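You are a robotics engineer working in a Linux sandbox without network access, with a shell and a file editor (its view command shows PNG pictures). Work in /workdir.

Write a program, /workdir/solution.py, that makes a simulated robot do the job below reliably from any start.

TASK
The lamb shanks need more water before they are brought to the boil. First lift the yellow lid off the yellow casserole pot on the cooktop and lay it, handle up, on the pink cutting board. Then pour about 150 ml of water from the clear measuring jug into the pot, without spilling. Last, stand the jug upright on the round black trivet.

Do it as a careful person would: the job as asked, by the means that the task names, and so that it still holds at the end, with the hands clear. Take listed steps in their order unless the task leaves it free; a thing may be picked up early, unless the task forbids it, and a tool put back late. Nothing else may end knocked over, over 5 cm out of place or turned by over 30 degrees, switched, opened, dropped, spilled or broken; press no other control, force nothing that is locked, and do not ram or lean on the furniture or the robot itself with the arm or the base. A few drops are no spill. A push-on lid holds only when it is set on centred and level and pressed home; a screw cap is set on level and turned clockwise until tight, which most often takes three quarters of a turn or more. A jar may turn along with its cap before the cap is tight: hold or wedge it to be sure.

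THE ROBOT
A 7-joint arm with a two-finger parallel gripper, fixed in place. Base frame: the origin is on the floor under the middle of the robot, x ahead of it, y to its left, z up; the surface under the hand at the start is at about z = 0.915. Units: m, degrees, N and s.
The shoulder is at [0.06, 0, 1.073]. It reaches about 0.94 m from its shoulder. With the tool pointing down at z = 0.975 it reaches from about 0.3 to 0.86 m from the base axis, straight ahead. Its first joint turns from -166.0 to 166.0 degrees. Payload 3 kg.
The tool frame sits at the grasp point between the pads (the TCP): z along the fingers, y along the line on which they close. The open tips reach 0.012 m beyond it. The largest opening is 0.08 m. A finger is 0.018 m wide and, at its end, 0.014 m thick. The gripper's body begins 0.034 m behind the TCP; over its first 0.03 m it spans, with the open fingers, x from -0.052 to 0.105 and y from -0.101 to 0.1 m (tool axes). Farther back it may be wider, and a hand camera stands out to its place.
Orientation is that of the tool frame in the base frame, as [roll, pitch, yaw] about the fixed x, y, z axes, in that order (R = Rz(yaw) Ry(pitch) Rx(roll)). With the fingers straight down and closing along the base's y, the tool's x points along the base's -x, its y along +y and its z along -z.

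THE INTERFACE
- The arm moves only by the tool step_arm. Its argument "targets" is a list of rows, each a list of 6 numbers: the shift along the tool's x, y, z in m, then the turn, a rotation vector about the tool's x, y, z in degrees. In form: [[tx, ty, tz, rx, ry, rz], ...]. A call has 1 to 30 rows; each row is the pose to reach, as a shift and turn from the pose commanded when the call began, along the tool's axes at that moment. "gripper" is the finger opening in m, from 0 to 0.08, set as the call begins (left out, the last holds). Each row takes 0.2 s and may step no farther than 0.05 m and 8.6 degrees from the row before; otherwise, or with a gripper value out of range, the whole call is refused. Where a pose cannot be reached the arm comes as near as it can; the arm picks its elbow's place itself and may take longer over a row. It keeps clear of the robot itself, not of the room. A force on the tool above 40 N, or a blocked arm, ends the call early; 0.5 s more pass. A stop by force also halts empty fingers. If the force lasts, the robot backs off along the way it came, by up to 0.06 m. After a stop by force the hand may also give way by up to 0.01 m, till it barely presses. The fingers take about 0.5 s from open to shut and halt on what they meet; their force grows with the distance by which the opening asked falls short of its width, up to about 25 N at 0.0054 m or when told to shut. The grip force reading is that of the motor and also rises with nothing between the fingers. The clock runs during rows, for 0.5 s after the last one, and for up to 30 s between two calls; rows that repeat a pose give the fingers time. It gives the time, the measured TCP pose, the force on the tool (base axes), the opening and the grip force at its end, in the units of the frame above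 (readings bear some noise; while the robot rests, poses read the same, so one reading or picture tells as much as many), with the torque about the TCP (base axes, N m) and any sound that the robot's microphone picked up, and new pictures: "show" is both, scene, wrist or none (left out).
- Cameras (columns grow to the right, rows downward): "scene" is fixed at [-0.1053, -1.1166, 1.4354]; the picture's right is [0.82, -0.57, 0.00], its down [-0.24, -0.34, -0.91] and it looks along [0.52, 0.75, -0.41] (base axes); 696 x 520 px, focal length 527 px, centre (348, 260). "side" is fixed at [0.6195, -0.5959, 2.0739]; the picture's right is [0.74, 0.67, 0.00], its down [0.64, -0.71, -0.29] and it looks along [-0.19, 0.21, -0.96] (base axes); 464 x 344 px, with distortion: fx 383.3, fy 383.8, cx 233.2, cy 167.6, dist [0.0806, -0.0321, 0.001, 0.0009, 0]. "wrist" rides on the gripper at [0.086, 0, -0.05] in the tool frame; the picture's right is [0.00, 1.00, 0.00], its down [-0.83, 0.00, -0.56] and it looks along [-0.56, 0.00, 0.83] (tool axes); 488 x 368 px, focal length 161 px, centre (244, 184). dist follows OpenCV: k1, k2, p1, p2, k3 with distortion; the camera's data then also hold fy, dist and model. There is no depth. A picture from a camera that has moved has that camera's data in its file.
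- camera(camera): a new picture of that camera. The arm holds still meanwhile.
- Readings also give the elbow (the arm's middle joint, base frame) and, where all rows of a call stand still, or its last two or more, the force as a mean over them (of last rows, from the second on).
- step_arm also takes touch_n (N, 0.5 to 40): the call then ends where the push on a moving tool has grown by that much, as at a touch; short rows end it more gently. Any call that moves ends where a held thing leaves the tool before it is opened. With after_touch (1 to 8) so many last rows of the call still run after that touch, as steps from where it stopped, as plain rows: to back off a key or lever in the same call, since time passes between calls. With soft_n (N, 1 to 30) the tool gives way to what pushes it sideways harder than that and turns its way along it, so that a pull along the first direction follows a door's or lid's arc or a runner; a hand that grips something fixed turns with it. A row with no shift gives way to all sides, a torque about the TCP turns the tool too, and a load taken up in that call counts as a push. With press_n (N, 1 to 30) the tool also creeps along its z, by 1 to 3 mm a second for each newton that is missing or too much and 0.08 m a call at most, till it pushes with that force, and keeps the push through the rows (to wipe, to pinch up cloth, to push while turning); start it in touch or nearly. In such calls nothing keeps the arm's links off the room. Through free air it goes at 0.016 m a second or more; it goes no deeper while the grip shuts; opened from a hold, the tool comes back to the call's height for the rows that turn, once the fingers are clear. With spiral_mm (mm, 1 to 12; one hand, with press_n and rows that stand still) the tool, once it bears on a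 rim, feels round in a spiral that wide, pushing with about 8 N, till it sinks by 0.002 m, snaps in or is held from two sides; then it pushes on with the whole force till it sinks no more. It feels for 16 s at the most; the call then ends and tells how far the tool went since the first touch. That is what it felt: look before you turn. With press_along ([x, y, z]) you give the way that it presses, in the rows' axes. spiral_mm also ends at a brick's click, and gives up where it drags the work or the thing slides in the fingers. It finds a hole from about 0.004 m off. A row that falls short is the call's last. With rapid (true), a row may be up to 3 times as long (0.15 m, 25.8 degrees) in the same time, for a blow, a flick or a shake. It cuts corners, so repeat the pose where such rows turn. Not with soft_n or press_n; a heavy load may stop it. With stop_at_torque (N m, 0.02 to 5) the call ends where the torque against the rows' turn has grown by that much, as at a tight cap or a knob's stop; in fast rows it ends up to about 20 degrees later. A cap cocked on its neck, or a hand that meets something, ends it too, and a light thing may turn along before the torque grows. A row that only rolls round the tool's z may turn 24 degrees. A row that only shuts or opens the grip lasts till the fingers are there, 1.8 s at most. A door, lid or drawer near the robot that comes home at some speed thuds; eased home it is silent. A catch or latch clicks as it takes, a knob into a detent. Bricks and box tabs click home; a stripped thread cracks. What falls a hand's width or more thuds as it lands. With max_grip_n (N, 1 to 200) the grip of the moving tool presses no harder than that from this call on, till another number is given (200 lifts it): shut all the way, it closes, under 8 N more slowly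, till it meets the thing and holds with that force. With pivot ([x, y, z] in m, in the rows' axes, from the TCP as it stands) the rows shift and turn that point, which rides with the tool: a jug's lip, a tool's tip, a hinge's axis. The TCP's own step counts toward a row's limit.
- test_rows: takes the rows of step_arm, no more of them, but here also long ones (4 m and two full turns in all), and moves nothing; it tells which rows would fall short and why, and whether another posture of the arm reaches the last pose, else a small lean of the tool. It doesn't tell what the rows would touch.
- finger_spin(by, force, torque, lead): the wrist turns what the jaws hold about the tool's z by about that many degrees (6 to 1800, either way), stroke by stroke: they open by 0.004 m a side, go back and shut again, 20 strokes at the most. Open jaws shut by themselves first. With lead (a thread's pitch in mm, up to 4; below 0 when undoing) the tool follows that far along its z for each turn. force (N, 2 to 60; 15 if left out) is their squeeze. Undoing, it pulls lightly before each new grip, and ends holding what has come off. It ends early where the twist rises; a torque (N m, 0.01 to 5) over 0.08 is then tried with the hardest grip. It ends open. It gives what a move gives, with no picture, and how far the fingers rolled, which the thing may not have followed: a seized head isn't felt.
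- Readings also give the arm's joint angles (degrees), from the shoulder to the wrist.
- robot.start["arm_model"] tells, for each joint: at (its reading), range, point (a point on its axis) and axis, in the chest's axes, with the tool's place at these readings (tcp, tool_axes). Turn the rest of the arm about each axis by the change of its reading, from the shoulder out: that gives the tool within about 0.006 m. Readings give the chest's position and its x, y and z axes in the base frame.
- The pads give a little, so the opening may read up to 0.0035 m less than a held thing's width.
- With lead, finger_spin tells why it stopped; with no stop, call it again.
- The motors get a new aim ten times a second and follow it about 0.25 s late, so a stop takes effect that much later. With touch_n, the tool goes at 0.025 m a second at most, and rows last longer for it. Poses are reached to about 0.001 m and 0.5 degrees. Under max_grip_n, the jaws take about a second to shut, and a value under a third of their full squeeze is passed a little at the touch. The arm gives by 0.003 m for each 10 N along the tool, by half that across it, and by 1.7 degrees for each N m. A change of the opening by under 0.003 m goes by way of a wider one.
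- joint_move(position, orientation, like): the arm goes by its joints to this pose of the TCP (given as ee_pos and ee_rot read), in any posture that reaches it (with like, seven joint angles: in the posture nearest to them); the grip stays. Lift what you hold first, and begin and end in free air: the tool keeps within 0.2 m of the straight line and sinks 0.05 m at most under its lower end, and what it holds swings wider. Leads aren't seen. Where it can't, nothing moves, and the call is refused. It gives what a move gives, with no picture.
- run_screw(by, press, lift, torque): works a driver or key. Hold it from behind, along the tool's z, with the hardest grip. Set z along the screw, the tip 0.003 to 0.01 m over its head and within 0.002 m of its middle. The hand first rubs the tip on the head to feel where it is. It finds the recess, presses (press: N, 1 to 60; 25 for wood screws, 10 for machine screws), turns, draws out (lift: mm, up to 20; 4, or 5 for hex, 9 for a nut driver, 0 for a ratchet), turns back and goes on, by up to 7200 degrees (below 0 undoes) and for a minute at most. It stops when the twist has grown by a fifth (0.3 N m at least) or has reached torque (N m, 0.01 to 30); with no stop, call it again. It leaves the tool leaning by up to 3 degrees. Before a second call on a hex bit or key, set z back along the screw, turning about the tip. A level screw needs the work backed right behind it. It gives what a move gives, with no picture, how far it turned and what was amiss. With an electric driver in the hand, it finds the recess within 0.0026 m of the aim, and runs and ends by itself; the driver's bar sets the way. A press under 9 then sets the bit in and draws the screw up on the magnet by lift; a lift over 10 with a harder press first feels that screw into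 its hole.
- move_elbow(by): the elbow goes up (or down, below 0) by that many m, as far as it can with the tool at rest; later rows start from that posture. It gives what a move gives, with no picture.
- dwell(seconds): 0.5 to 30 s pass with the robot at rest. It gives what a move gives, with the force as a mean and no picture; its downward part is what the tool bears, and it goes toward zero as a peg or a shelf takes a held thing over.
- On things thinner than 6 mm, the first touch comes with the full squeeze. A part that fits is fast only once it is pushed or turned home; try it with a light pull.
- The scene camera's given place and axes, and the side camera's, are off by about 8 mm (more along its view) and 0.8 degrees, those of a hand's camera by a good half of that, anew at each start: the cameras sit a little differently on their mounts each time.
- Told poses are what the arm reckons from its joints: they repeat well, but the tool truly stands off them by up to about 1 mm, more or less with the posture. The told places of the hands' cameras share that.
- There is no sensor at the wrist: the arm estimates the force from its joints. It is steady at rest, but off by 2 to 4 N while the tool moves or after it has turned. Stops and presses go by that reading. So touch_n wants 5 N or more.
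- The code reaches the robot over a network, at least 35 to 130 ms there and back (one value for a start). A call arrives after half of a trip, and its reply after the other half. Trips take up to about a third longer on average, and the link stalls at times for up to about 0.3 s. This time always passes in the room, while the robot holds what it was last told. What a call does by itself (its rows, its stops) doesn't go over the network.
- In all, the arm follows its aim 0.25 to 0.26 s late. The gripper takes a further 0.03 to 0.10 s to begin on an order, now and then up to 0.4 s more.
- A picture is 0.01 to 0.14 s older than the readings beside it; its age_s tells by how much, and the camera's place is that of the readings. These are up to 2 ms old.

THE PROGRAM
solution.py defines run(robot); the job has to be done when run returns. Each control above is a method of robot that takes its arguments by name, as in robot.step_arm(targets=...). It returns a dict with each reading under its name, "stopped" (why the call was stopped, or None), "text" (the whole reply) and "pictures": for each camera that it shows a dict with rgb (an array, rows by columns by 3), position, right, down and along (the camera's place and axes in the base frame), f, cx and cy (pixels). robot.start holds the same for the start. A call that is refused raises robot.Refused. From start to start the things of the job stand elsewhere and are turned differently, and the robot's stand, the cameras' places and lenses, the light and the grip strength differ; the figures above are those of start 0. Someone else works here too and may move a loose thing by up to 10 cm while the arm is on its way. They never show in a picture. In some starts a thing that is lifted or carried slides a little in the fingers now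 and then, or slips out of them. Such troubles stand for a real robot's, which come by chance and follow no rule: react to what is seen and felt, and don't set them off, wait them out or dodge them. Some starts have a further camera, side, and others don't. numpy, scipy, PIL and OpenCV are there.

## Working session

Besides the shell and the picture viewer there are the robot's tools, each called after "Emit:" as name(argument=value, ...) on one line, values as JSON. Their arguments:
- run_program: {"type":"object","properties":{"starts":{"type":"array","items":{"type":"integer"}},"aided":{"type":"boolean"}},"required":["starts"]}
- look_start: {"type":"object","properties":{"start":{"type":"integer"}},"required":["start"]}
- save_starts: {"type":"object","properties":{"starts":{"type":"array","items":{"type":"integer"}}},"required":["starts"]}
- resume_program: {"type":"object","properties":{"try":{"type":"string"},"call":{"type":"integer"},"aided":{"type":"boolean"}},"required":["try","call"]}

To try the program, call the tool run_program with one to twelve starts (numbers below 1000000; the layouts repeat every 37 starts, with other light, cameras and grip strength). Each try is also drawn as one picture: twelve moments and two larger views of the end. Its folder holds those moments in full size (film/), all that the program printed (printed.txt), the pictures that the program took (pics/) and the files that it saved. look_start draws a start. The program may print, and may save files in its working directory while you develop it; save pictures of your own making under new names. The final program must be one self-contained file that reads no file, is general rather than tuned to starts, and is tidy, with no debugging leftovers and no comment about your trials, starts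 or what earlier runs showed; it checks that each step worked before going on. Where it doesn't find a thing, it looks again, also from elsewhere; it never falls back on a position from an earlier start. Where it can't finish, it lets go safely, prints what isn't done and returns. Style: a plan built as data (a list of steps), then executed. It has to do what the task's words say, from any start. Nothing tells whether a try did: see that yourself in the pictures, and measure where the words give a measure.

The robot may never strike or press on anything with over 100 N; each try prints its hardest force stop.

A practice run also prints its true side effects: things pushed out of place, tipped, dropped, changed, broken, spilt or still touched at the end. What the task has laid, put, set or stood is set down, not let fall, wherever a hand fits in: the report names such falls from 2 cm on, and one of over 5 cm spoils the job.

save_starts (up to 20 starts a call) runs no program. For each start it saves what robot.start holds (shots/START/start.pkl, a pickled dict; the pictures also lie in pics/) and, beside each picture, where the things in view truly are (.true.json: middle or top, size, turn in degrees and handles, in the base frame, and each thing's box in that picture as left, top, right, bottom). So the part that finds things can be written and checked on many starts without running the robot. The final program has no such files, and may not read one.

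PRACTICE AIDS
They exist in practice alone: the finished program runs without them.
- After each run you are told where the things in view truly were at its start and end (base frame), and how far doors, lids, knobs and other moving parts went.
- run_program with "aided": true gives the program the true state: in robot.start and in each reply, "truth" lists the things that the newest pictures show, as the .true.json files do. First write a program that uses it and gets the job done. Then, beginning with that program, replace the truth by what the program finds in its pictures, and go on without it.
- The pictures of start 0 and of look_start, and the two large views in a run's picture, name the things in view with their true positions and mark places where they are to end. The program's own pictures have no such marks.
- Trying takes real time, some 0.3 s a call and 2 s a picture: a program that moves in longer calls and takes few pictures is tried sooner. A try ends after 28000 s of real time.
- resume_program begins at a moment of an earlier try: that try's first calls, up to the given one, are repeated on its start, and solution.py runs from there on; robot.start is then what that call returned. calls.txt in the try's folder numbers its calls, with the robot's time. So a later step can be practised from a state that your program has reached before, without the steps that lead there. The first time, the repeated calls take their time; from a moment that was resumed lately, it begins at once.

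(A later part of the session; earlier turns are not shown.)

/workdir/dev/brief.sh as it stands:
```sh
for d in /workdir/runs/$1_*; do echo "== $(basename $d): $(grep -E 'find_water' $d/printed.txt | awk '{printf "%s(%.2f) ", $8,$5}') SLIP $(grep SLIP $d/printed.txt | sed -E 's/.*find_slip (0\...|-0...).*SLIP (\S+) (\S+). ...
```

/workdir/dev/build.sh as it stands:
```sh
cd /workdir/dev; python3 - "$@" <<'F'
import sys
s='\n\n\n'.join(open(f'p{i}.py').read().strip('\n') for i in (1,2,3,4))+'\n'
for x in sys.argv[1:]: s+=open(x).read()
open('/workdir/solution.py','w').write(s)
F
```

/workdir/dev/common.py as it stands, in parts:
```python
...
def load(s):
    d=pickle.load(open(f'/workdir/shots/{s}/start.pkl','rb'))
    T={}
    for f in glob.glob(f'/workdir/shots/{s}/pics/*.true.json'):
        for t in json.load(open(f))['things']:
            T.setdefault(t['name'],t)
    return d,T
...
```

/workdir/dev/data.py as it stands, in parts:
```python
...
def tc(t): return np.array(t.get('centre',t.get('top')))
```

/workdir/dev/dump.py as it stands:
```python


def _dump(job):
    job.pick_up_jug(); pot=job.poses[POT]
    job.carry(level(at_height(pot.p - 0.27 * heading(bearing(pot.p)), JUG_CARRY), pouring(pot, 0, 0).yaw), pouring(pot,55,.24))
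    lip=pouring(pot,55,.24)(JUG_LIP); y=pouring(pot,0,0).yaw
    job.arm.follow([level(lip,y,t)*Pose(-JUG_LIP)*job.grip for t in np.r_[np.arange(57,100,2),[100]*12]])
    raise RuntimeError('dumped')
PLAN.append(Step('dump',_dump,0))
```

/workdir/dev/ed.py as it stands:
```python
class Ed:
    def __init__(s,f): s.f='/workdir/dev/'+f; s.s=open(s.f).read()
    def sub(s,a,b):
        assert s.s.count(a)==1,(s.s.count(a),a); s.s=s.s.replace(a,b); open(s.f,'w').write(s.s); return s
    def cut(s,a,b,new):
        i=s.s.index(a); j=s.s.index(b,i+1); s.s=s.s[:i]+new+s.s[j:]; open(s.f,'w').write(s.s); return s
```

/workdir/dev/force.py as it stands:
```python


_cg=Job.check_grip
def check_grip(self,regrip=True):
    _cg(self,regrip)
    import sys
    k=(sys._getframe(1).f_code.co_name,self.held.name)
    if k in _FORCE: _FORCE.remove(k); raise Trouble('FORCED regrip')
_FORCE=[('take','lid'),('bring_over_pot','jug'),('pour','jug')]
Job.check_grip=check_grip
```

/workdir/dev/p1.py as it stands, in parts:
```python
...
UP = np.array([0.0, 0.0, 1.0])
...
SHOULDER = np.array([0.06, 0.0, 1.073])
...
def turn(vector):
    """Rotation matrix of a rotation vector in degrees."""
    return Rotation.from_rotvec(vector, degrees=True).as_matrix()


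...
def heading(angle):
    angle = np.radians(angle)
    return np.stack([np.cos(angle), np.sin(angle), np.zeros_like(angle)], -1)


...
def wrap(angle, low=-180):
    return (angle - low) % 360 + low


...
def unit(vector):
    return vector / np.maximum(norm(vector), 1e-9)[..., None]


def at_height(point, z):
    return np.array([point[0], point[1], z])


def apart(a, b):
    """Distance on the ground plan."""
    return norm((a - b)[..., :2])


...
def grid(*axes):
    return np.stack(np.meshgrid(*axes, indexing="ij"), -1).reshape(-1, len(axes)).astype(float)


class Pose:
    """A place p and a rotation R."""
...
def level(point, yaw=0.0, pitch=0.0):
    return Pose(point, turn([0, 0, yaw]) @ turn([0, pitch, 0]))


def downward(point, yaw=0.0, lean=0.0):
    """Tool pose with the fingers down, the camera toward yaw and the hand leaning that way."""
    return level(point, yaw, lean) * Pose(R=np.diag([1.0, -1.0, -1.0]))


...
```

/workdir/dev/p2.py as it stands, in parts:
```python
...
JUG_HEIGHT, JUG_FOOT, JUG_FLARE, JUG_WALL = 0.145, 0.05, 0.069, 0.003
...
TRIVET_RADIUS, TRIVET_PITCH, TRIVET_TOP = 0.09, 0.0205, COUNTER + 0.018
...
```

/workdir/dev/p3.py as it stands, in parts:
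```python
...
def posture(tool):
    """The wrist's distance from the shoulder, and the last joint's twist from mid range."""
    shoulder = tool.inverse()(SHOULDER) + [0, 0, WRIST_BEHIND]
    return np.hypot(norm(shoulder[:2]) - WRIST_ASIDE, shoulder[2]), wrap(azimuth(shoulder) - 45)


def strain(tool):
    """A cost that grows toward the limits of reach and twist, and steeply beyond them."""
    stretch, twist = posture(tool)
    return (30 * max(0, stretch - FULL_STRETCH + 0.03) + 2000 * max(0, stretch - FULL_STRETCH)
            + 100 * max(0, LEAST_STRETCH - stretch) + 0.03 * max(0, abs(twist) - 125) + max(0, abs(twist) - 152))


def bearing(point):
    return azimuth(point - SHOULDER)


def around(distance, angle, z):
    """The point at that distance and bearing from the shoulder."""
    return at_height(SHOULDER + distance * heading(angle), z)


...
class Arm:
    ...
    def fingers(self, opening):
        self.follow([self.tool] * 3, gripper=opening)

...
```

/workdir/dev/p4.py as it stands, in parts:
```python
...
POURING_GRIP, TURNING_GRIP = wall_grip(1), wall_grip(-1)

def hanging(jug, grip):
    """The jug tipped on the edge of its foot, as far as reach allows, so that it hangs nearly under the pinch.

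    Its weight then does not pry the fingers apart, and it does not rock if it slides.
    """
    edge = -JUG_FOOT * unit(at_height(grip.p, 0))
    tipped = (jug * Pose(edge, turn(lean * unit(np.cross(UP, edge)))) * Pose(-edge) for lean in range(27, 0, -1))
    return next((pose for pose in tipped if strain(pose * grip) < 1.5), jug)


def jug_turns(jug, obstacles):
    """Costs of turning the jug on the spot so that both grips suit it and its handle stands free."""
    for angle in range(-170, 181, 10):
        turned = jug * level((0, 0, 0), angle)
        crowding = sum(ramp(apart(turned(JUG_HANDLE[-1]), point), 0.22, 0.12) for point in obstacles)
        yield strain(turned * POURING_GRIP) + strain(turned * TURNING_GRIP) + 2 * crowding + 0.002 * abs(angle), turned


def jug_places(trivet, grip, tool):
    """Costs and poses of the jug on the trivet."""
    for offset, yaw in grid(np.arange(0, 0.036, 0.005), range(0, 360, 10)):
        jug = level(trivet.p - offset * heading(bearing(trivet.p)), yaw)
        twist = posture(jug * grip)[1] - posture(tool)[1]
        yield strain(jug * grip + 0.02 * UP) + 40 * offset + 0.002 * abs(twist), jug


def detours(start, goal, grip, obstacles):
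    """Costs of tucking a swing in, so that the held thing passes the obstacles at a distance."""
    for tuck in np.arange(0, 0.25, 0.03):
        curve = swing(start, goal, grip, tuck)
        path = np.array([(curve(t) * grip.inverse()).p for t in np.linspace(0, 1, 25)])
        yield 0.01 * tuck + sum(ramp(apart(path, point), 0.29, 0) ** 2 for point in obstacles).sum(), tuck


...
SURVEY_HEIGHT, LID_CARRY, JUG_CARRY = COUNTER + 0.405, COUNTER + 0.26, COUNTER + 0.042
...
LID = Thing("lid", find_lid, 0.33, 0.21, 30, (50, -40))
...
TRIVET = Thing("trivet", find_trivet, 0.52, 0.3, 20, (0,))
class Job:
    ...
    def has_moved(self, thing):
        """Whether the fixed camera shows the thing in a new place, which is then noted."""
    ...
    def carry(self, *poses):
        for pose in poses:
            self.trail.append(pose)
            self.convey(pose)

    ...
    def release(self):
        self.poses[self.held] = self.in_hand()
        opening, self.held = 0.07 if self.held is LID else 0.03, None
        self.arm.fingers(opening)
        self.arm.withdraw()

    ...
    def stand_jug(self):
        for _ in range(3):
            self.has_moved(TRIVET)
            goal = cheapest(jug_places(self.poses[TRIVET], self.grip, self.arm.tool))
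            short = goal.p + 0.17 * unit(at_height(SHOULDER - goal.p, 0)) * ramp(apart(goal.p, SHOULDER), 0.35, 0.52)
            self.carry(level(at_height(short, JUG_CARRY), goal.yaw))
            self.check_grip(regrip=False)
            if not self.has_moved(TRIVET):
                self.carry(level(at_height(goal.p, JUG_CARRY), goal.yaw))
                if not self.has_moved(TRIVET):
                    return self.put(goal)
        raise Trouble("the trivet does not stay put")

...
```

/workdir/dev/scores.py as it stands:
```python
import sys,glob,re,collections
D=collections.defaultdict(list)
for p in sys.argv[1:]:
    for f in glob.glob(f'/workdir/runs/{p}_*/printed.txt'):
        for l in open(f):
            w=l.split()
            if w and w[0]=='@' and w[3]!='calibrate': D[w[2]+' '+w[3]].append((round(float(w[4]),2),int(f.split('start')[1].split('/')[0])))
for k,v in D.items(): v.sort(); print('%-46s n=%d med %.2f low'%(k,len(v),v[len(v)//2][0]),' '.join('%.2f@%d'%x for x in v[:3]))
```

Emit:
run_program(starts=[5059,100,101,104,105,106,107,108,109,110,111,112], aided=true)

```text
start 5059: the program ran to its end; ended at 187 s after 105 calls; force stops 0; side effects: none; picture: runs/037_start5059/film.png
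truly, at the start (base frame, m): casserole lid middle [0.45, 0.579, 1.06], turned -74.0 degrees; pink cutting board middle [0.735, 0.323, 0.922], turned 24.0 degrees; measuring jug middle [0.381, 0.245, 0.987], turned -50.0 degrees; casserole pot middle [0.415, 0.604, 0.97], turned -60.0 degrees; trivet top [0.576, -0.081, 0.933], turned -178.0 degrees; onion wedge middle [0.364, 0.554, 0.969], turned 89.0 degrees; onion wedge middle [0.338, 0.599, 0.97], turned 117.0 degrees; lamb shank middle [0.401, 0.554, 0.952], turned -56.0 degrees; lamb shank middle [0.373, 0.671, 0.956], turned -153.0 degrees
truly, at the end (base frame, m): casserole lid middle [0.732, 0.324, 0.966], turned -55.0 degrees; pink cutting board middle [0.735, 0.323, 0.922], turned 24.0 degrees; measuring jug middle [0.586, -0.07, 1.005], turned 62.0 degrees; casserole pot middle [0.415, 0.604, 0.97], turned -60.0 degrees; trivet top [0.576, -0.081, 0.933], turned -178.0 degrees; trivet middle [0.576, -0.081, 0.924], turned -178.0 degrees; mushroom gills middle [0.803, 0.029, 0.958], turned -25.0 degrees; mushroom gills middle [0.809, 0.017, 0.958], turned -25.0 degrees; mushroom gills middle [0.808, 0.048, 0.958], turned -25.0 degrees; mushroom gills middle [0.828, 0.007, 0.958], turned -25.0 degrees; mushroom gills middle [0.819, 0.063, 0.958], turned -25.0 degrees; mushroom stem middle [0.834, 0.035, 0.969], turned -25.0 degrees; mushroom gills middle [0.844, 0.004, 0.958], turned -25.0 degrees; mushroom gills middle [0.832, 0.067, 0.958], turned -25.0 degrees; portobello mushroom middle [0.834, 0.035, 0.951], turned -25.0 degrees
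truly, parts that move: back right burner knob turns from 0 (shut) to 190 (open) degrees: 0 at the start, 0 to 0 on the way, 0 at the end; front right burner knob turns from 0 (shut) to 190 (open) degrees: 0 at the start, 0 to 0 on the way, 0 at the end; oven dial turns from 0 (shut) to 240 (open) degrees: 0 at the start, 0 to 0 on the way, 0 at the end; top kitchen unit drawer slides from 0 (shut) to 635 (open) mm: 0 at the start, 0 to 0 on the way, 0 at the end

start 100: the program ran to its end; ended at 180 s after 104 calls; force stops 0; side effects: none; picture: runs/037_start100/film.png
truly, at the start (base frame, m): casserole lid middle [0.678, -0.159, 1.06], turned -119.0 degrees; pink cutting board middle [0.554, -0.462, 0.922], turned -168.0 degrees; measuring jug middle [0.284, -0.379, 0.987], turned -156.0 degrees; casserole pot middle [0.671, -0.116, 0.97], turned -105.0 degrees; trivet top [0.246, -0.815, 0.933], turned -100.0 degrees; onion wedge middle [0.599, -0.116, 0.969], turned 44.0 degrees; lamb shank middle [0.626, -0.142, 0.952], turned -101.0 degrees; onion wedge middle [0.612, -0.065, 0.97], turned 72.0 degrees
truly, at the end (base frame, m): casserole lid middle [0.551, -0.463, 0.966], turned 83.0 degrees; pink cutting board middle [0.554, -0.462, 0.922], turned -168.0 degrees; measuring jug middle [0.211, -0.809, 1.005], turned 131.0 degrees; casserole pot middle [0.671, -0.116, 0.97], turned -105.0 degrees; trivet top [0.246, -0.815, 0.933], turned -100.0 degrees
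truly, parts that move: front right burner knob turns from 0 (shut) to 190 (open) degrees: 0 at the start, 0 to 0 on the way, 0 at the end; back right burner knob turns from 0 (shut) to 190 (open) degrees: 0 at the start, 0 to 0 on the way, 0 at the end; top kitchen unit drawer slides from 0 (shut) to 635 (open) mm: 0 at the start, 0 to 0 on the way, 0 at the end; oven dial turns from 0 (shut) to 240 (open) degrees: 0 at the start, 0 to 0 on the way, 0 at the end

start 101: the program ran to its end; ended at 181 s after 99 calls; force stops 0; side effects: none; picture: runs/037_start101/film.png
truly, at the start (base frame, m): casserole lid middle [0.45, 0.579, 1.06], turned -74.0 degrees; pink cutting board middle [0.735, 0.323, 0.922], turned 24.0 degrees; measuring jug middle [0.381, 0.245, 0.987], turned -50.0 degrees; casserole pot middle [0.415, 0.604, 0.97], turned -60.0 degrees; trivet top [0.576, -0.081, 0.933], turned -178.0 degrees; onion wedge middle [0.364, 0.554, 0.969], turned 89.0 degrees; onion wedge middle [0.338, 0.599, 0.97], turned 117.0 degrees
truly, at the end (base frame, m): casserole lid middle [0.738, 0.323, 0.966], turned -115.0 degrees; pink cutting board middle [0.735, 0.323, 0.922], turned 24.0 degrees; measuring jug middle [0.584, -0.07, 1.005], turned 62.0 degrees; casserole pot middle [0.415, 0.604, 0.97], turned -60.0 degrees; trivet top [0.576, -0.081, 0.933], turned -178.0 degrees; trivet middle [0.576, -0.081, 0.924], turned -178.0 degrees; mushroom gills middle [0.803, 0.029, 0.958], turned -25.0 degrees; mushroom gills middle [0.809, 0.017, 0.958], turned -25.0 degrees; mushroom gills middle [0.808, 0.048, 0.958], turned -25.0 degrees; mushroom gills middle [0.828, 0.007, 0.958], turned -25.0 degrees; mushroom gills middle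 [0.819, 0.063, 0.958], turned -25.0 degrees; mushroom stem middle [0.834, 0.035, 0.969], turned -25.0 degrees; mushroom gills middle [0.844, 0.004, 0.958], turned -25.0 degrees; mushroom gills middle [0.832, 0.067, 0.958], turned -25.0 degrees; portobello mushroom middle [0.834, 0.035, 0.951], turned -25.0 degrees
truly, parts that move: front right burner knob turns from 0 (shut) to 190 (open) degrees: 0 at the start, 0 to 0 on the way, 0 at the end; top kitchen unit drawer slides from 0 (shut) to 635 (open) mm: 0 at the start, 0 to 0 on the way, 0 at the end; back right burner knob turns from 0 (shut) to 190 (open) degrees: 0 at the start, 0 to 0 on the way, 0 at the end; second kitchen unit drawer slides from 0 (shut) to 635 (open) mm: 0 at the start, 0 to 0 on the way, 0 at the end; oven dial turns from 0 (shut) to 240 (open) degrees: 0 at the start, 0 to 0 on the way, 0 at the end

start 104: the program ran to its end; ended at 179 s after 97 calls; force stops 0; side effects: none; picture: runs/037_start104/film.png
truly, at the start (base frame, m): casserole lid middle [0.45, 0.721, 1.06], turned -74.0 degrees; pink cutting board middle [0.74, 0.403, 0.922], turned -160.0 degrees; measuring jug middle [0.333, 0.366, 0.987], turned 91.0 degrees; casserole pot middle [0.415, 0.746, 0.97], turned -60.0 degrees; trivet top [0.557, 0.038, 0.933], turned 131.0 degrees
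truly, at the end (base frame, m): casserole lid middle [0.714, 0.416, 0.966], turned -121.0 degrees; pink cutting board middle [0.74, 0.403, 0.922], turned -160.0 degrees; measuring jug middle [0.567, 0.048, 1.005], turned 52.0 degrees; casserole pot middle [0.415, 0.746, 0.97], turned -60.0 degrees; trivet top [0.557, 0.038, 0.933], turned 131.0 degrees; trivet middle [0.557, 0.038, 0.924], turned 131.0 degrees; mushroom gills middle [0.803, 0.171, 0.958], turned -25.0 degrees; mushroom gills middle [0.809, 0.159, 0.958], turned -25.0 degrees; mushroom gills middle [0.808, 0.189, 0.958], turned -25.0 degrees; mushroom gills middle [0.828, 0.148, 0.958], turned -25.0 degrees; mushroom stem middle [0.834, 0.177, 0.969], turned -25.0 degrees; mushroom gills middle [0.819, 0.205, 0.958], turned -25.0 degrees; mushroom gills middle [0.844, 0.146, 0.958], turned -25.0 degrees
truly, parts that move: front right burner knob turns from 0 (shut) to 190 (open) degrees: 0 at the start, 0 to 0 on the way, 0 at the end; top kitchen unit drawer slides from 0 (shut) to 635 (open) mm: 0 at the start, 0 to 0 on the way, 0 at the end; back right burner knob turns from 0 (shut) to 190 (open) degrees: 0 at the start, 0 to 0 on the way, 0 at the end

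start 105: the program ran to its end; ended at 180 s after 100 calls; force stops 0; side effects: none; picture: runs/037_start105/film.png
truly, at the start (base frame, m): casserole lid middle [0.678, -0.159, 1.06], turned -119.0 degrees; pink cutting board middle [0.63, -0.558, 0.922], turned 24.0 degrees; measuring jug middle [0.307, -0.381, 0.987], turned 83.0 degrees; casserole pot middle [0.671, -0.117, 0.97], turned -105.0 degrees; trivet top [0.255, -0.596, 0.933], turned -8.0 degrees; onion wedge middle [0.612, -0.065, 0.97], turned 72.0 degrees; onion wedge middle [0.665, -0.07, 0.981], turned -148.0 degrees; onion wedge middle [0.599, -0.116, 0.969], turned 44.0 degrees; lamb shank middle [0.689, -0.04, 0.956], turned 162.0 degrees; lamb shank middle [0.626, -0.142, 0.952], turned -101.0 degrees
truly, at the end (base frame, m): casserole lid middle [0.627, -0.558, 0.966], turned -75.0 degrees; pink cutting board middle [0.63, -0.558, 0.922], turned 24.0 degrees; measuring jug middle [0.27, -0.595, 1.005], turned 22.0 degrees; casserole pot middle [0.671, -0.117, 0.97], turned -105.0 degrees; trivet top [0.255, -0.596, 0.933], turned -8.0 degrees; trivet middle [0.255, -0.596, 0.924], turned -8.0 degrees
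truly, parts that move: front right burner knob turns from 0 (shut) to 190 (open) degrees: 0 at the start, 0 to 0 on the way, 0 at the end; back right burner knob turns from 0 (shut) to 190 (open) degrees: 0 at the start, 0 to 0 on the way, 0 at the end; top kitchen unit drawer slides from 0 (shut) to 635 (open) mm: 0 at the start, 0 to 0 on the way, 0 at the end; oven dial turns from 0 (shut) to 240 (open) degrees: 0 at the start, 0 to 0 on the way, 0 at the end

start 106: the program ran to its end; ended at 188 s after 100 calls; force stops 0; side effects: none; picture: runs/037_start106/film.png
truly, at the start (base frame, m): casserole lid middle [0.678, -0.209, 1.06], turned -119.0 degrees; pink cutting board middle [0.708, -0.494, 0.922], turned 1.0 degrees; measuring jug middle [0.294, -0.371, 0.987], turned 90.0 degrees; casserole pot middle [0.671, -0.166, 0.97], turned -105.0 degrees; trivet top [0.415, -0.642, 0.933], turned 0.0 degrees; onion wedge middle [0.599, -0.166, 0.969], turned 44.0 degrees; onion wedge middle [0.612, -0.115, 0.97], turned 72.0 degrees
truly, at the end (base frame, m): casserole lid middle [0.708, -0.494, 0.966], turned -39.0 degrees; pink cutting board middle [0.708, -0.494, 0.922], turned 1.0 degrees; measuring jug middle [0.42, -0.629, 1.005], turned 72.0 degrees; casserole pot middle [0.671, -0.166, 0.97], turned -105.0 degrees; trivet top [0.415, -0.642, 0.933], turned 0.0 degrees; trivet middle [0.415, -0.642, 0.924], turned 0.0 degrees; front right burner knob middle [0.274, -0.23, 0.848], turned to 0.0 degrees (shut 0.0, open 190.0)
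truly, parts that move: back right burner knob turns from 0 (shut) to 190 (open) degrees: 0 at the start, 0 to 0 on the way, 0 at the end; front right burner knob turns from 0 (shut) to 190 (open) degrees: 0 at the start, 0 to 0 on the way, 0 at the end; top kitchen unit drawer slides from 0 (shut) to 635 (open) mm: 0 at the start, 0 to 0 on the way, 0 at the end; oven dial turns from 0 (shut) to 240 (open) degrees: 0 at the start, 0 to 0 on the way, 0 at the end

start 107: the program ran to its end; ended at 219 s after 121 calls; force stops 0; side effects: none; picture: runs/037_start107/film.png
truly, at the start (base frame, m): casserole lid middle [0.678, -0.159, 1.06], turned -119.0 degrees; pink cutting board middle [0.56, -0.462, 0.922], turned 40.0 degrees; measuring jug middle [0.241, -0.349, 0.987], turned -86.0 degrees; casserole pot middle [0.671, -0.116, 0.97], turned -105.0 degrees; trivet top [0.269, -0.659, 0.933], turned 132.0 degrees; onion wedge middle [0.599, -0.116, 0.969], turned 44.0 degrees
truly, at the end (base frame, m): casserole lid middle [0.561, -0.462, 0.966], turned 110.0 degrees; pink cutting board middle [0.56, -0.462, 0.922], turned 40.0 degrees; measuring jug middle [0.283, -0.656, 1.005], turned 22.0 degrees; casserole pot middle [0.671, -0.116, 0.97], turned -105.0 degrees; trivet top [0.269, -0.659, 0.933], turned 132.0 degrees; trivet middle [0.269, -0.659, 0.924], turned 132.0 degrees
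truly, parts that move: front right burner knob turns from 0 (shut) to 190 (open) degrees: 0 at the start, 0 to 0 on the way, 0 at the end; back right burner knob turns from 0 (shut) to 190 (open) degrees: 0 at the start, 0 to 0 on the way, 0 at the end; top kitchen unit drawer slides from 0 (shut) to 635 (open) mm: 0 at the start, 0 to 0 on the way, 0 at the end; oven dial turns from 0 (shut) to 240 (open) degrees: 0 at the start, 0 to 0 on the way, 0 at the end

start 108: the program ran to its end; ended at 189 s after 103 calls; force stops 0; side effects: none; picture: runs/037_start108/film.png
truly, at the start (base frame, m): casserole lid middle [0.728, -0.109, 1.06], turned -119.0 degrees; pink cutting board middle [0.711, -0.524, 0.922], turned 117.0 degrees; measuring jug middle [0.443, -0.37, 0.987], turned 6.0 degrees; casserole pot middle [0.721, -0.067, 0.97], turned -105.0 degrees; trivet top [0.42, -0.557, 0.933], turned -2.0 degrees; trivet middle [0.42, -0.557, 0.924], turned -2.0 degrees
truly, at the end (base frame, m): casserole lid middle [0.711, -0.524, 0.966], turned 168.0 degrees; pink cutting board middle [0.711, -0.524, 0.922], turned 117.0 degrees; measuring jug middle [0.431, -0.551, 1.005], turned 32.0 degrees; casserole pot middle [0.721, -0.067, 0.97], turned -105.0 degrees; trivet top [0.42, -0.557, 0.933], turned -2.0 degrees; trivet middle [0.42, -0.557, 0.924], turned -2.0 degrees
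truly, parts that move: front right burner knob turns from 0 (shut) to 190 (open) degrees: 0 at the start, 0 to 0 on the way, 0 at the end; top kitchen unit drawer slides from 0 (shut) to 635 (open) mm: 0 at the start, 0 to 0 on the way, 0 at the end; back right burner knob turns from 0 (shut) to 190 (open) degrees: 0 at the start, 0 to 0 on the way, 0 at the end; oven dial turns from 0 (shut) to 240 (open) degrees: 0 at the start, 0 to 0 on the way, 0 at the end

start 109: the program ran to its end; ended at 227 s after 121 calls; force stops 0; side effects: none; picture: runs/037_start109/film.png
truly, at the start (base frame, m): casserole lid middle [0.678, -0.109, 1.06], turned -119.0 degrees; pink cutting board middle [0.645, -0.497, 0.922], turned -98.0 degrees; measuring jug middle [0.361, -0.34, 0.987], turned 12.0 degrees; casserole pot middle [0.671, -0.067, 0.97], turned -105.0 degrees; trivet top [0.248, -0.669, 0.933], turned -161.0 degrees
truly, at the end (base frame, m): casserole lid middle [0.643, -0.498, 0.966], turned 152.0 degrees; pink cutting board middle [0.645, -0.497, 0.922], turned -98.0 degrees; measuring jug middle [0.264, -0.662, 1.005], turned 21.0 degrees; casserole pot middle [0.671, -0.067, 0.97], turned -105.0 degrees; trivet top [0.248, -0.669, 0.933], turned -161.0 degrees; trivet middle [0.248, -0.669, 0.924], turned -161.0 degrees
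truly, parts that move: front right burner knob turns from 0 (shut) to 190 (open) degrees: 0 at the start, 0 to 0 on the way, 0 at the end; top kitchen unit drawer slides from 0 (shut) to 635 (open) mm: 0 at the start, 0 to 0 on the way, 0 at the end; back right burner knob turns from 0 (shut) to 190 (open) degrees: 0 at the start, 0 to 0 on the way, 0 at the end; second kitchen unit drawer slides from 0 (shut) to 635 (open) mm: 0 at the start, 0 to 0 on the way, 0 at the end; oven dial turns from 0 (shut) to 240 (open) degrees: 0 at the start, 0 to 0 on the way, 0 at the end

start 110: the program ran to its end; ended at 181 s after 103 calls; force stops 0; side effects: none; picture: runs/037_start110/film.png
truly, at the start (base frame, m): casserole lid middle [0.678, -0.209, 1.06], turned -119.0 degrees; pink cutting board middle [0.559, -0.564, 0.922], turned 16.0 degrees; measuring jug middle [0.266, -0.457, 0.987], turned 39.0 degrees; casserole pot middle [0.671, -0.167, 0.97], turned -105.0 degrees; trivet top [0.242, -0.676, 0.933], turned -87.0 degrees; trivet middle [0.242, -0.676, 0.924], turned -87.0 degrees
truly, at the end (base frame, m): casserole lid middle [0.558, -0.561, 0.966], turned -94.0 degrees; pink cutting board middle [0.559, -0.564, 0.922], turned 16.0 degrees; measuring jug middle [0.255, -0.671, 1.005], turned 32.0 degrees; casserole pot middle [0.671, -0.167, 0.97], turned -105.0 degrees; trivet top [0.242, -0.676, 0.933], turned -87.0 degrees; trivet middle [0.242, -0.676, 0.924], turned -87.0 degrees
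truly, parts that move: front right burner knob turns from 0 (shut) to 190 (open) degrees: 0 at the start, 0 to 0 on the way, 0 at the end; back right burner knob turns from 0 (shut) to 190 (open) degrees: 0 at the start, 0 to 0 on the way, 0 at the end; top kitchen unit drawer slides from 0 (shut) to 635 (open) mm: 0 at the start, 0 to 0 on the way, 0 at the end; oven dial turns from 0 (shut) to 240 (open) degrees: 0 at the start, 0 to 0 on the way, 0 at the end

start 111: the program ran to its end; ended at 180 s after 100 calls; force stops 0; side effects: none; picture: runs/037_start111/film.png
truly, at the start (base frame, m): casserole lid middle [0.678, -0.159, 1.06], turned -119.0 degrees; pink cutting board middle [0.642, -0.396, 0.922], turned 0.0 degrees; measuring jug middle [0.311, -0.357, 0.987], turned -139.0 degrees; casserole pot middle [0.671, -0.117, 0.97], turned -105.0 degrees; trivet top [0.296, -0.785, 0.933], turned 113.0 degrees
truly, at the end (base frame, m): casserole lid middle [0.621, -0.419, 0.966], turned 138.0 degrees; pink cutting board middle [0.642, -0.396, 0.922], turned 0.0 degrees; measuring jug middle [0.287, -0.775, 1.005], turned 142.0 degrees; casserole pot middle [0.671, -0.117, 0.97], turned -105.0 degrees; trivet top [0.296, -0.785, 0.933], turned 113.0 degrees
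truly, parts that move: front right burner knob turns from 0 (shut) to 190 (open) degrees: 0 at the start, 0 to 0 on the way, 0 at the end; back right burner knob turns from 0 (shut) to 190 (open) degrees: 0 at the start, 0 to 0 on the way, 0 at the end; oven dial turns from 0 (shut) to 240 (open) degrees: 0 at the start, 0 to 0 on the way, 0 at the end; top kitchen unit drawer slides from 0 (shut) to 635 (open) mm: 0 at the start, 0 to 0 on the way, 0 at the end

start 112: the program ran to its end; ended at 232 s after 122 calls; force stops 0; side effects: none; picture: runs/037_start112/film.png
truly, at the start (base frame, m): casserole lid middle [0.728, -0.159, 1.06], turned -119.0 degrees; pink cutting board middle [0.615, -0.509, 0.922], turned -108.0 degrees; measuring jug middle [0.38, -0.464, 0.987], turned -94.0 degrees; casserole pot middle [0.721, -0.117, 0.97], turned -105.0 degrees; trivet top [0.332, -0.836, 0.933], turned -177.0 degrees
truly, at the end (base frame, m): casserole lid middle [0.617, -0.512, 0.966], turned 163.0 degrees; pink cutting board middle [0.615, -0.509, 0.922], turned -108.0 degrees; measuring jug middle [0.309, -0.79, 1.005], turned 142.0 degrees; casserole pot middle [0.721, -0.117, 0.97], turned -105.0 degrees; trivet top [0.332, -0.836, 0.933], turned -177.0 degrees
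truly, parts that move: back right burner knob turns from 0 (shut) to 190 (open) degrees: 0 at the start, 0 to 0 on the way, 0 at the end; front right burner knob turns from 0 (shut) to 190 (open) degrees: 0 at the start, 0 to 0 on the way, 0 at the end; oven dial turns from 0 (shut) to 240 (open) degrees: 0 at the start, 0 to 0 on the way, 0 at the end; top kitchen unit drawer slides from 0 (shut) to 635 (open) mm: 0 at the start, 0 to 0 on the way, 0 at the end
```

```bash
cd /workdir/dev; sh brief.sh 037; python3 scores.py 037
```

```text
== 037_start100: 288(0.58) 123(0.29) 153(0.41)  SLIP 0.36:0,0 0.35:2,0 0.45:-2,-0 0.57:2,-0 0.52:2,-0 0.53:-0,2 0.52:-2,2 0.60:0,0 
Poured about 135 ml.
== 037_start101: 297(0.56) 144(0.38) 147(0.45)  SLIP 0.33:-4,0 0.32:-4,0 0.56:-2,0 0.57:-2,0 0.51:-0,-0 0.59:-0,0 0.50:-0,-0 
Poured about 150 ml.
== 037_start104: 300(0.54) 126(0.36) 153(0.49)  SLIP 0.12:18,-8 0.17:-4,6 0.48:2,-0 0.50:-0,0 0.46:6,2 0.57:-0,0 0.57:-0,-0 
Poured about 147 ml.
== 037_start105: 303(0.57) 165(0.33) 153(0.54)  SLIP 0.39:-0,0 0.37:2,0 0.54:-0,-0 0.55:-2,0 0.52:-0,2 0.61:-0,0 0.66:-0,2 
Poured about 150 ml.
== 037_start106: 294(0.57) 132(0.33) 141(0.52)  SLIP 0.44:2,-0 0.43:2,0 0.57:-0,0 0.53:-2,0 0.51:0,-0 0.57:-0,0 0.59:0,0 
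Poured about 153 ml.
== 037_start107: 309(0.58) 303(0.58) 138(0.37) 150(0.53)  SLIP 0.36:2,0 0.35:0,0 0.48:0,2 0.49:-0,0 0.42:2,2 0.57:-0,0 0.54:2,-0 0.66:-0,-0 0.63:-0,-0 
Poured about 159 ml.
== 037_start108: 297(0.59) 126(0.20) 150(0.51)  SLIP 0.19:4,-2 0.21:-6,8 0.53:0,2 0.56:-0,-0 0.52:2,2 0.49:6,2 0.46:2,-0 
Poured about 147 ml.
== 037_start109: 303(0.58) 309(0.51) 243(0.18) 162(0.50)  SLIP 0.19:6,2 0.16:6,-4 0.52:-2,-0 0.53:0,0 0.45:-2,0 0.45:0,2 0.62:-0,2 0.62:0,4 
Could not pour the water into the pot: stopped in row 9: the held thing left the tool; the commanded pose is now the measured one
Poured about 141 ml.
== 037_start110: 300(0.53) 144(0.32) 153(0.51)  SLIP 0.29:2,-0 0.31:2,-0 0.54:-2,-0 0.50:-0,-0 0.47:0,0 0.60:-0,-0 0.58:-0,0 
Poured about 147 ml.
== 037_start111: 303(0.61) 159(0.33) 150(0.45)  SLIP 0.33:-0,0 0.27:-2,0 0.44:4,0 0.50:4,-0 0.47:10,2 0.53:6,0 0.57:6,-0 
Poured about 153 ml.
== 037_start112: 300(0.58) 297(0.56) 129(0.31) 162(0.40)  SLIP 0.33:-0,0 0.30:0,0 0.47:-2,0 0.54:-2,0 0.43:-2,0 0.55:0,-0 0.47:2,-0 0.53:-2,2 0.50:-0,-0 
Poured about 138 ml.
== 037_start5059: 297(0.66) 135(0.51) 141(0.59)  SLIP 0.35:-2,0 0.36:-2,0 0.57:-2,0 0.63:-2,0 0.58:0,-0 0.66:-0,-0 0.60:-0,-0 
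Poured about 156 ml.
survey.search find_jug                         n=12 med 0.61 low 0.53@111 0.55@106 0.56@104
survey.search find_trivet                      n=12 med 0.79 low 0.68@110 0.73@109 0.76@100
survey find_board                              n=12 med 0.98 low 0.95@111 0.95@5059 0.97@105
pick_up_lid.locate find_lid                    n=12 med 0.52 low 0.42@5059 0.46@104 0.49@112
pick_up_lid.take fit_lid                       n=12 med 0.48 low 0.42@106 0.43@110 0.44@5059
pick_up_lid.check_grip find_slip               n=12 med 0.34 low 0.13@104 0.19@109 0.20@108
lay_lid.has_moved find_board                   n=24 med 0.98 low 0.00@104 0.70@101 0.74@106
lay_lid.check_grip find_slip                   n=12 med 0.32 low 0.16@109 0.18@104 0.21@108
check_lid.locate find_lid                      n=12 med 0.54 low 0.48@110 0.51@101 0.51@104
find_pot_and_trivet.locate find_pot            n=16 med 0.39 low 0.29@5059 0.30@5059 0.38@105
find_pot_and_trivet.locate find_trivet         n=12 med 0.80 low 0.67@110 0.75@5059 0.76@101
pick_up_jug.locate find_jug                    n=16 med 0.62 low 0.52@104 0.52@110 0.55@100
pick_up_jug.gauge find_water                   n=15 med 0.58 low 0.51@109 0.53@110 0.54@104
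pick_up_jug.take fit_jug                       n=15 med 0.59 low 0.51@104 0.53@100 0.53@110
pick_up_jug.check_grip find_slip               n=17 med 0.53 low 0.42@107 0.44@111 0.44@112
pour.check_grip find_slip                      n=24 med 0.53 low 0.45@109 0.46@104 0.46@109
pour.has_moved find_pot                        n=12 med 0.39 low 0.26@104 0.35@111 0.36@112
pour.gauge find_water                          n=12 med 0.33 low 0.18@109 0.20@108 0.29@100
stand_jug.has_moved find_trivet                n=38 med 0.66 low 0.23@100 0.30@109 0.32@104
stand_jug.check_grip find_slip                 n=25 med 0.58 low 0.47@108 0.49@108 0.51@101
check_jug.locate find_jug                      n=12 med 0.66 low 0.61@109 0.61@110 0.62@111
check_jug.gauge find_water                     n=12 med 0.51 low 0.40@112 0.41@100 0.45@101
```

View /workdir/runs/037_start112/film.png

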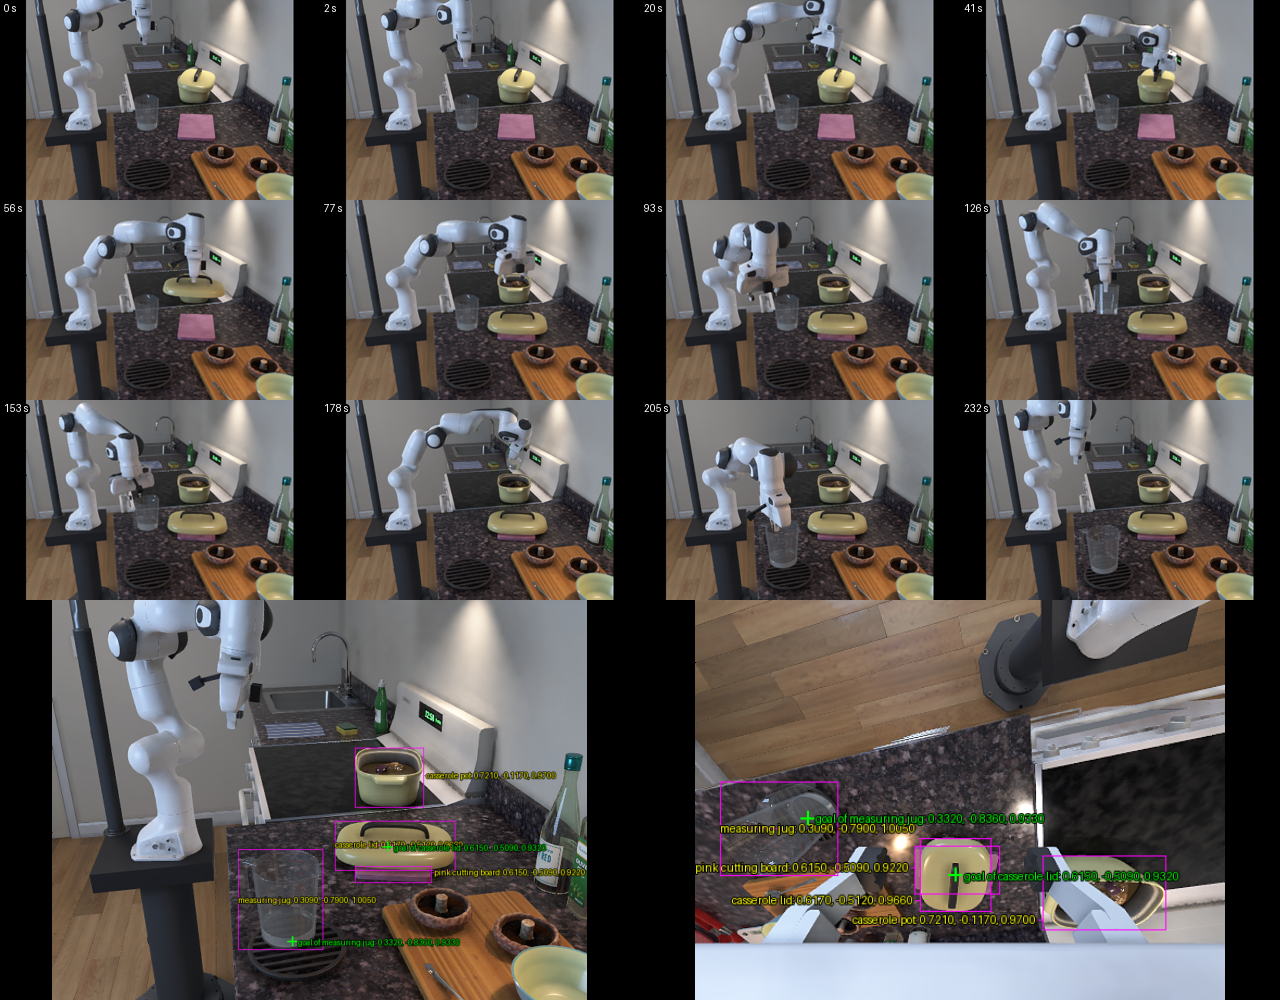

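```bash
cd /workdir/dev && python3 - <<'E'
from ed import Ed
Ed('p4.py').cut('def hanging(jug, grip):','def jug_turns','''def tipped(jug, grip, lean):
    """The jug tipped on the edge of its foot, away from the pinched side, or toward it if lean is negative."""
    away = -unit(at_height(grip.p, 0))
    edge = np.sign(lean) * JUG_FOOT * away
    return jug * Pose(edge, turn(lean * np.cross(UP, away))) * Pose(-edge)


def hanging(jug, grip):
    """The jug tipped, as far as reach allows, so that it hangs nearly under the pinch.

    Its weight then does not pry the fingers apart, and it does not rock if it slides.
    """
    poses = (tipped(jug, grip, lean) for lean in range(27, 0, -1))
    return next((pose for pose in poses if strain(pose * grip) < 1.5), jug)


''').cut('def jug_places','def detours','''def jug_places(trivet, grip, tool):
    """Costs and poses of the jug on the trivet. Far off, the near edge of its foot may come down first."""
    for offset, yaw, lean in grid(np.arange(0, 0.036, 0.005), range(0, 360, 10), (0, -2, -4)):
        jug = tipped(level(trivet.p - offset * heading(bearing(trivet.p)), yaw), grip, lean)
        twist = posture(jug * grip)[1] - posture(tool)[1]
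        yield strain(jug * grip + 0.02 * UP) + 40 * offset - 0.2 * lean + 0.002 * abs(twist), jug


''').sub('''                self.carry(level(at_height(goal.p, JUG_CARRY), goal.yaw))
                if not self.has_moved(TRIVET):''','''                self.carry(goal + (JUG_CARRY - TRIVET_TOP) * UP)
                if not self.has_moved(TRIVET):''').sub('''        opening, self.held = 0.07 if self.held is LID else 0.03, None
        self.arm.fingers(opening)
''','''        openings, self.held = (0.07,) if self.held is LID else (0.01, 0.018, 0.034), None
        for opening in openings:
            self.arm.fingers(opening)
''')
E
cat > t34.py <<'E'
from data import *
from common import load
for s in range(37):
    d,T=load(s)
    if 'trivet' not in T: print(s,'?'); continue
    t=Pose(tc(T['trivet']) if 'top' not in T['trivet'] else T['trivet']['top'])
    t=Pose(at_height(t.p,TRIVET_TOP))
    t0=time.time(); c,j=min(jug_places(t,POURING_GRIP,downward(around(.4,-10,1.1),200)),key=score_of)
    if apart(t.p,SHOULDER)>.72: print(s,t.p,'d %.3f cost %.2f off %.0f tilt %.0f yaw-b %.0f stretch %.3f'%(apart(t.p,SHOULDER),c,1000*apart(j.p,t.p),j.tilt,wrap(j.yaw-bearing(t.p)),posture(j*POURING_GRIP)[0]),hanging(j+.024*UP,POURING_GRIP).tilt,time.time()-t0)
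E
python3 t34.py
```

```text
0 [ 0.296 -0.785  0.933] d 0.820 cost 0.41 off 0 tilt 0 yaw-b 33 stretch 0.684 3.000000000000166 0.08512091636657715
1 [ 0.332 -0.836  0.933] d 0.879 cost 2.39 off 15 tilt 4 yaw-b 32 stretch 0.704 4.000000000000042 0.08449554443359375
6 [ 0.292 -0.721  0.933] d 0.757 cost 0.01 off 0 tilt 0 yaw-b -28 stretch 0.661 12.000000000000018 0.08174371719360352
9 [ 0.315 -0.703  0.933] d 0.748 cost 0.01 off 0 tilt 0 yaw-b -20 stretch 0.644 14.0 0.0860598087310791
10 [ 0.3   -0.726  0.933] d 0.765 cost 0.01 off 0 tilt 0 yaw-b -28 stretch 0.669 9.999999999999975 0.08575940132141113
11 [ 0.297 -0.68   0.933] d 0.720 cost 0.01 off 0 tilt 0 yaw-b -19 stretch 0.617 20.00000000000001 0.08363151550292969
12 [ 0.348 -0.708  0.933] d 0.764 cost 0.00 off 0 tilt 0 yaw-b -22 stretch 0.662 9.999999999999975 0.08453726768493652
13 [ 0.32  -0.68   0.933] d 0.728 cost 0.01 off 0 tilt 0 yaw-b -21 stretch 0.626 18.999999999999996 0.08509993553161621
14 [0.744 0.388 0.933] d 0.786 cost 0.03 off 0 tilt 0 yaw-b -10 stretch 0.671 6.000000000000147 0.08534693717956543
15 [ 0.4   -0.651  0.933] d 0.734 cost 0.01 off 0 tilt 0 yaw-b -28 stretch 0.639 17.999999999999986 0.08605527877807617
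16 [ 0.318 -0.794  0.933] d 0.835 cost 0.84 off 0 tilt 0 yaw-b 32 stretch 0.699 8.537736462515939e-07 0.08600711822509766
21 [ 0.281 -0.796  0.933] d 0.826 cost 0.59 off 0 tilt 0 yaw-b 24 stretch 0.691 1.9999999999999472 0.08593344688415527
22 [ 0.278 -0.695  0.933] d 0.728 cost 0.01 off 0 tilt 0 yaw-b -27 stretch 0.633 20.00000000000001 0.08368325233459473
24 [ 0.324 -0.753  0.933] d 0.798 cost 0.05 off 0 tilt 0 yaw-b 1 stretch 0.674 4.999999999999919 0.08613705635070801
26 [ 0.246 -0.815  0.933] d 0.836 cost 0.87 off 0 tilt 0 yaw-b 27 stretch 0.700 0.0 0.08470726013183594
29 [ 0.282 -0.745  0.933] d 0.777 cost 0.02 off 0 tilt 0 yaw-b -17 stretch 0.669 8.000000000000027 0.0870513916015625
32 [ 0.415 -0.642  0.933] d 0.734 cost 0.01 off 0 tilt 0 yaw-b -29 stretch 0.640 18.999999999999996 0.08451247215270996
```

```bash
cd /workdir/dev && sh build.sh logw.py
```

```text
(no output)
```

Emit:
run_program(starts=[112,149], aided=true)

```text
start 112: the program ran to its end; ended at 239 s after 126 calls; force stops 0; side effects: none; picture: runs/038_start112/film.png
truly, at the start (base frame, m): casserole lid middle [0.728, -0.159, 1.06], turned -119.0 degrees; pink cutting board middle [0.615, -0.509, 0.922], turned -108.0 degrees; measuring jug middle [0.38, -0.464, 0.987], turned -94.0 degrees; casserole pot middle [0.721, -0.117, 0.97], turned -105.0 degrees; trivet top [0.332, -0.836, 0.933], turned -177.0 degrees
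truly, at the end (base frame, m): casserole lid middle [0.617, -0.512, 0.966], turned 163.0 degrees; pink cutting board middle [0.615, -0.509, 0.922], turned -108.0 degrees; measuring jug middle [0.314, -0.805, 1.005], turned 141.0 degrees; casserole pot middle [0.721, -0.117, 0.97], turned -105.0 degrees; trivet top [0.332, -0.836, 0.933], turned -177.0 degrees
truly, parts that move: back right burner knob turns from 0 (shut) to 190 (open) degrees: 0 at the start, 0 to 0 on the way, 0 at the end; front right burner knob turns from 0 (shut) to 190 (open) degrees: 0 at the start, 0 to 0 on the way, 0 at the end; oven dial turns from 0 (shut) to 240 (open) degrees: 0 at the start, 0 to 0 on the way, 0 at the end

start 149: the program ran to its end; ended at 224 s after 124 calls; force stops 0; side effects: none; picture: runs/038_start149/film.png
truly, at the start (base frame, m): casserole lid middle [0.728, -0.159, 1.06], turned -119.0 degrees; pink cutting board middle [0.615, -0.509, 0.922], turned -108.0 degrees; measuring jug middle [0.38, -0.464, 0.987], turned -94.0 degrees; casserole pot middle [0.721, -0.117, 0.97], turned -105.0 degrees; trivet top [0.332, -0.836, 0.933], turned -177.0 degrees
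truly, at the end (base frame, m): casserole lid middle [0.615, -0.508, 0.966], turned 163.0 degrees; pink cutting board middle [0.615, -0.509, 0.922], turned -108.0 degrees; measuring jug middle [0.317, -0.805, 1.005], turned 142.0 degrees; casserole pot middle [0.721, -0.117, 0.97], turned -105.0 degrees; trivet top [0.332, -0.836, 0.933], turned -177.0 degrees
truly, parts that move: front right burner knob turns from 0 (shut) to 190 (open) degrees: 0 at the start, 0 to 0 on the way, 0 at the end; back right burner knob turns from 0 (shut) to 190 (open) degrees: 0 at the start, 0 to 0 on the way, 0 at the end; top kitchen unit drawer slides from 0 (shut) to 635 (open) mm: 0 at the start, 0 to 0 on the way, 0 at the end; oven dial turns from 0 (shut) to 240 (open) degrees: 0 at the start, 0 to 0 on the way, 0 at the end
```

```bash
cd /workdir/dev && sh brief.sh 038; grep -E 'stand_jug|check_jug' ../runs/038_start149/printed.txt | cut -c1-200; sh build.sh logw.py force.py dump.py
```

```text
== 038_start112: 300(0.57) 294(0.57) 126(0.34) 162(0.32)  SLIP 0.34:0,0 0.29:-0,0 0.48:-2,-0 0.53:-2,-0 0.45:-2,0 0.52:0,0 0.44:4,0 0.55:-2,-0 0.46:-0,0 
Poured about 138 ml.
== 038_start149: 303(0.51) 297(0.50) 144(0.30) 159(0.31)  SLIP 0.33:-0,0 0.29:-0,0 0.52:-2,-0 0.53:-4,0 0.43:-0,2 0.53:-0,-0 0.49:2,2 0.48:-6,-0 0.36:2,-0 
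Poured about 144 ml.
@ 104 stand_jug.has_moved find_trivet 0.8262 [ 0.3327 -0.8366  0.933 ] y4.0 t0.0  0.1s
# 105 stand_jug.convey t 193.3 [0.2731, -0.6508, 1.1039] [162.8, 0.0, -162.0] F [1.5, 1.4, -2.8] w 0.003 27.6 q [-71, 44, -2, 46, 1, 107, -90]   
@ 106 stand_jug.check_grip find_slip 0.4812 [ 0.2769 -0.6626  0.98  ] y-38.2 t21.2 SLIP -6 -0 0.3s
@ 107 stand_jug.has_moved find_trivet 0.8301 [ 0.3327 -0.8366  0.933 ] y4.0 t0.0  0.1s
# 108 stand_jug.convey t 196.0 [0.308, -0.7577, 1.0735] [-172.2, -0.1, -162.0] F [1.4, 2.0, -1.7] w 0.003 27.7 q [-71, 49, -2, 46, 1, 77, -90]   
@ 109 stand_jug.has_moved find_trivet 0.4973 [ 0.3302 -0.8366  0.933 ] y4.0 t0.0  0.1s
@ 110 stand_jug.check_grip find_slip 0.3679 [ 0.3278 -0.8193  0.9585] y-39.9 t3.8 SLIP 2 -0 0.3s
# 111 stand_jug.lower t 197.6 [0.308, -0.7582, 1.0641] [-172.6, -0.1, -162.0] F [-0.4, -0.7, -2.8] w 0.003 27.5 q [-71, 49, -2, 47, 1, 76, -90]   
# 112 stand_jug.lower t 198.8 [0.3085, -0.7583, 1.0612] [-172.1, 0.0, -162.0] F [-0.7, -0.2, -3.7] w 0.003 28.0 q [-71, 48, -2, 49, 1, 75, -90]   
# 113 stand_jug.lower t 200.7 [0.3083, -0.7574, 1.0506] [-172.1, 0.0, -162.0] F [-0.4, -0.3, -1.0] w 0.003 28.0 q [-71, 48, -2, 52, 1, 73, -90] stopped in row 7: the force on the tool changed by as mu
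# 114 stand_jug.release t 202.1 [0.3084, -0.7583, 1.05] [-172.1, 0.0, -162.0] F [-0.1, -0.8, 2.7] w 0.0099 1.0 q [-71, 48, -2, 51, 1, 73, -90]   
# 115 stand_jug.release t 203.4 [0.3084, -0.7583, 1.0501] [-172.1, 0.0, -162.0] F [0.0, -0.7, 1.5] w 0.0179 0.0 q [-71, 48, -2, 51, 1, 73, -90]   
# 116 stand_jug.release t 204.8 [0.3083, -0.7583, 1.0501] [-172.1, 0.0, -162.0] F [-0.2, -0.5, 1.8] w 0.0338 0.1 q [-71, 48, -2, 51, 1, 73, -90]   
# 117 stand_jug.release t 206.5 [0.3057, -0.7513, 1.1049] [-170.9, 0.1, -162.0] F [0.6, -1.1, 0.5] w 0.0338 0.1 q [-71, 45, -2, 48, 1, 77, -90]   
# 118 check_jug.locate t 211.5 [0.3128, -0.6581, 1.1612] [-179.8, -12.1, 55.4] F [1.6, 2.3, 2.1] w 0.0796 0.1 q [-63, 42, -18, 44, 22, 104, 50]   
# 120 check_jug.locate t 215.5 [0.2453, -0.6795, 1.1609] [179.9, -12.0, 161.0] F [0.6, 0.8, 0.8] w 0.0796 0.0 q [-66, 40, -11, 46, -3, 101, -56]   
# 122 check_jug.locate t 219.7 [0.2982, -0.7456, 1.1608] [-180.0, -12.1, -83.1] F [-1.8, -1.2, -0.6] w 0.0796 0.0 q [-75, 42, 6, 47, -7, 80, -167]   
@ 123 check_jug.locate find_jug 0.6413 [ 0.3279 -0.8131  0.9345] y-38.7 t0.0  0.4s
@ 123 check_jug.gauge find_water 0.3106 159 ML 159 0.1s
```

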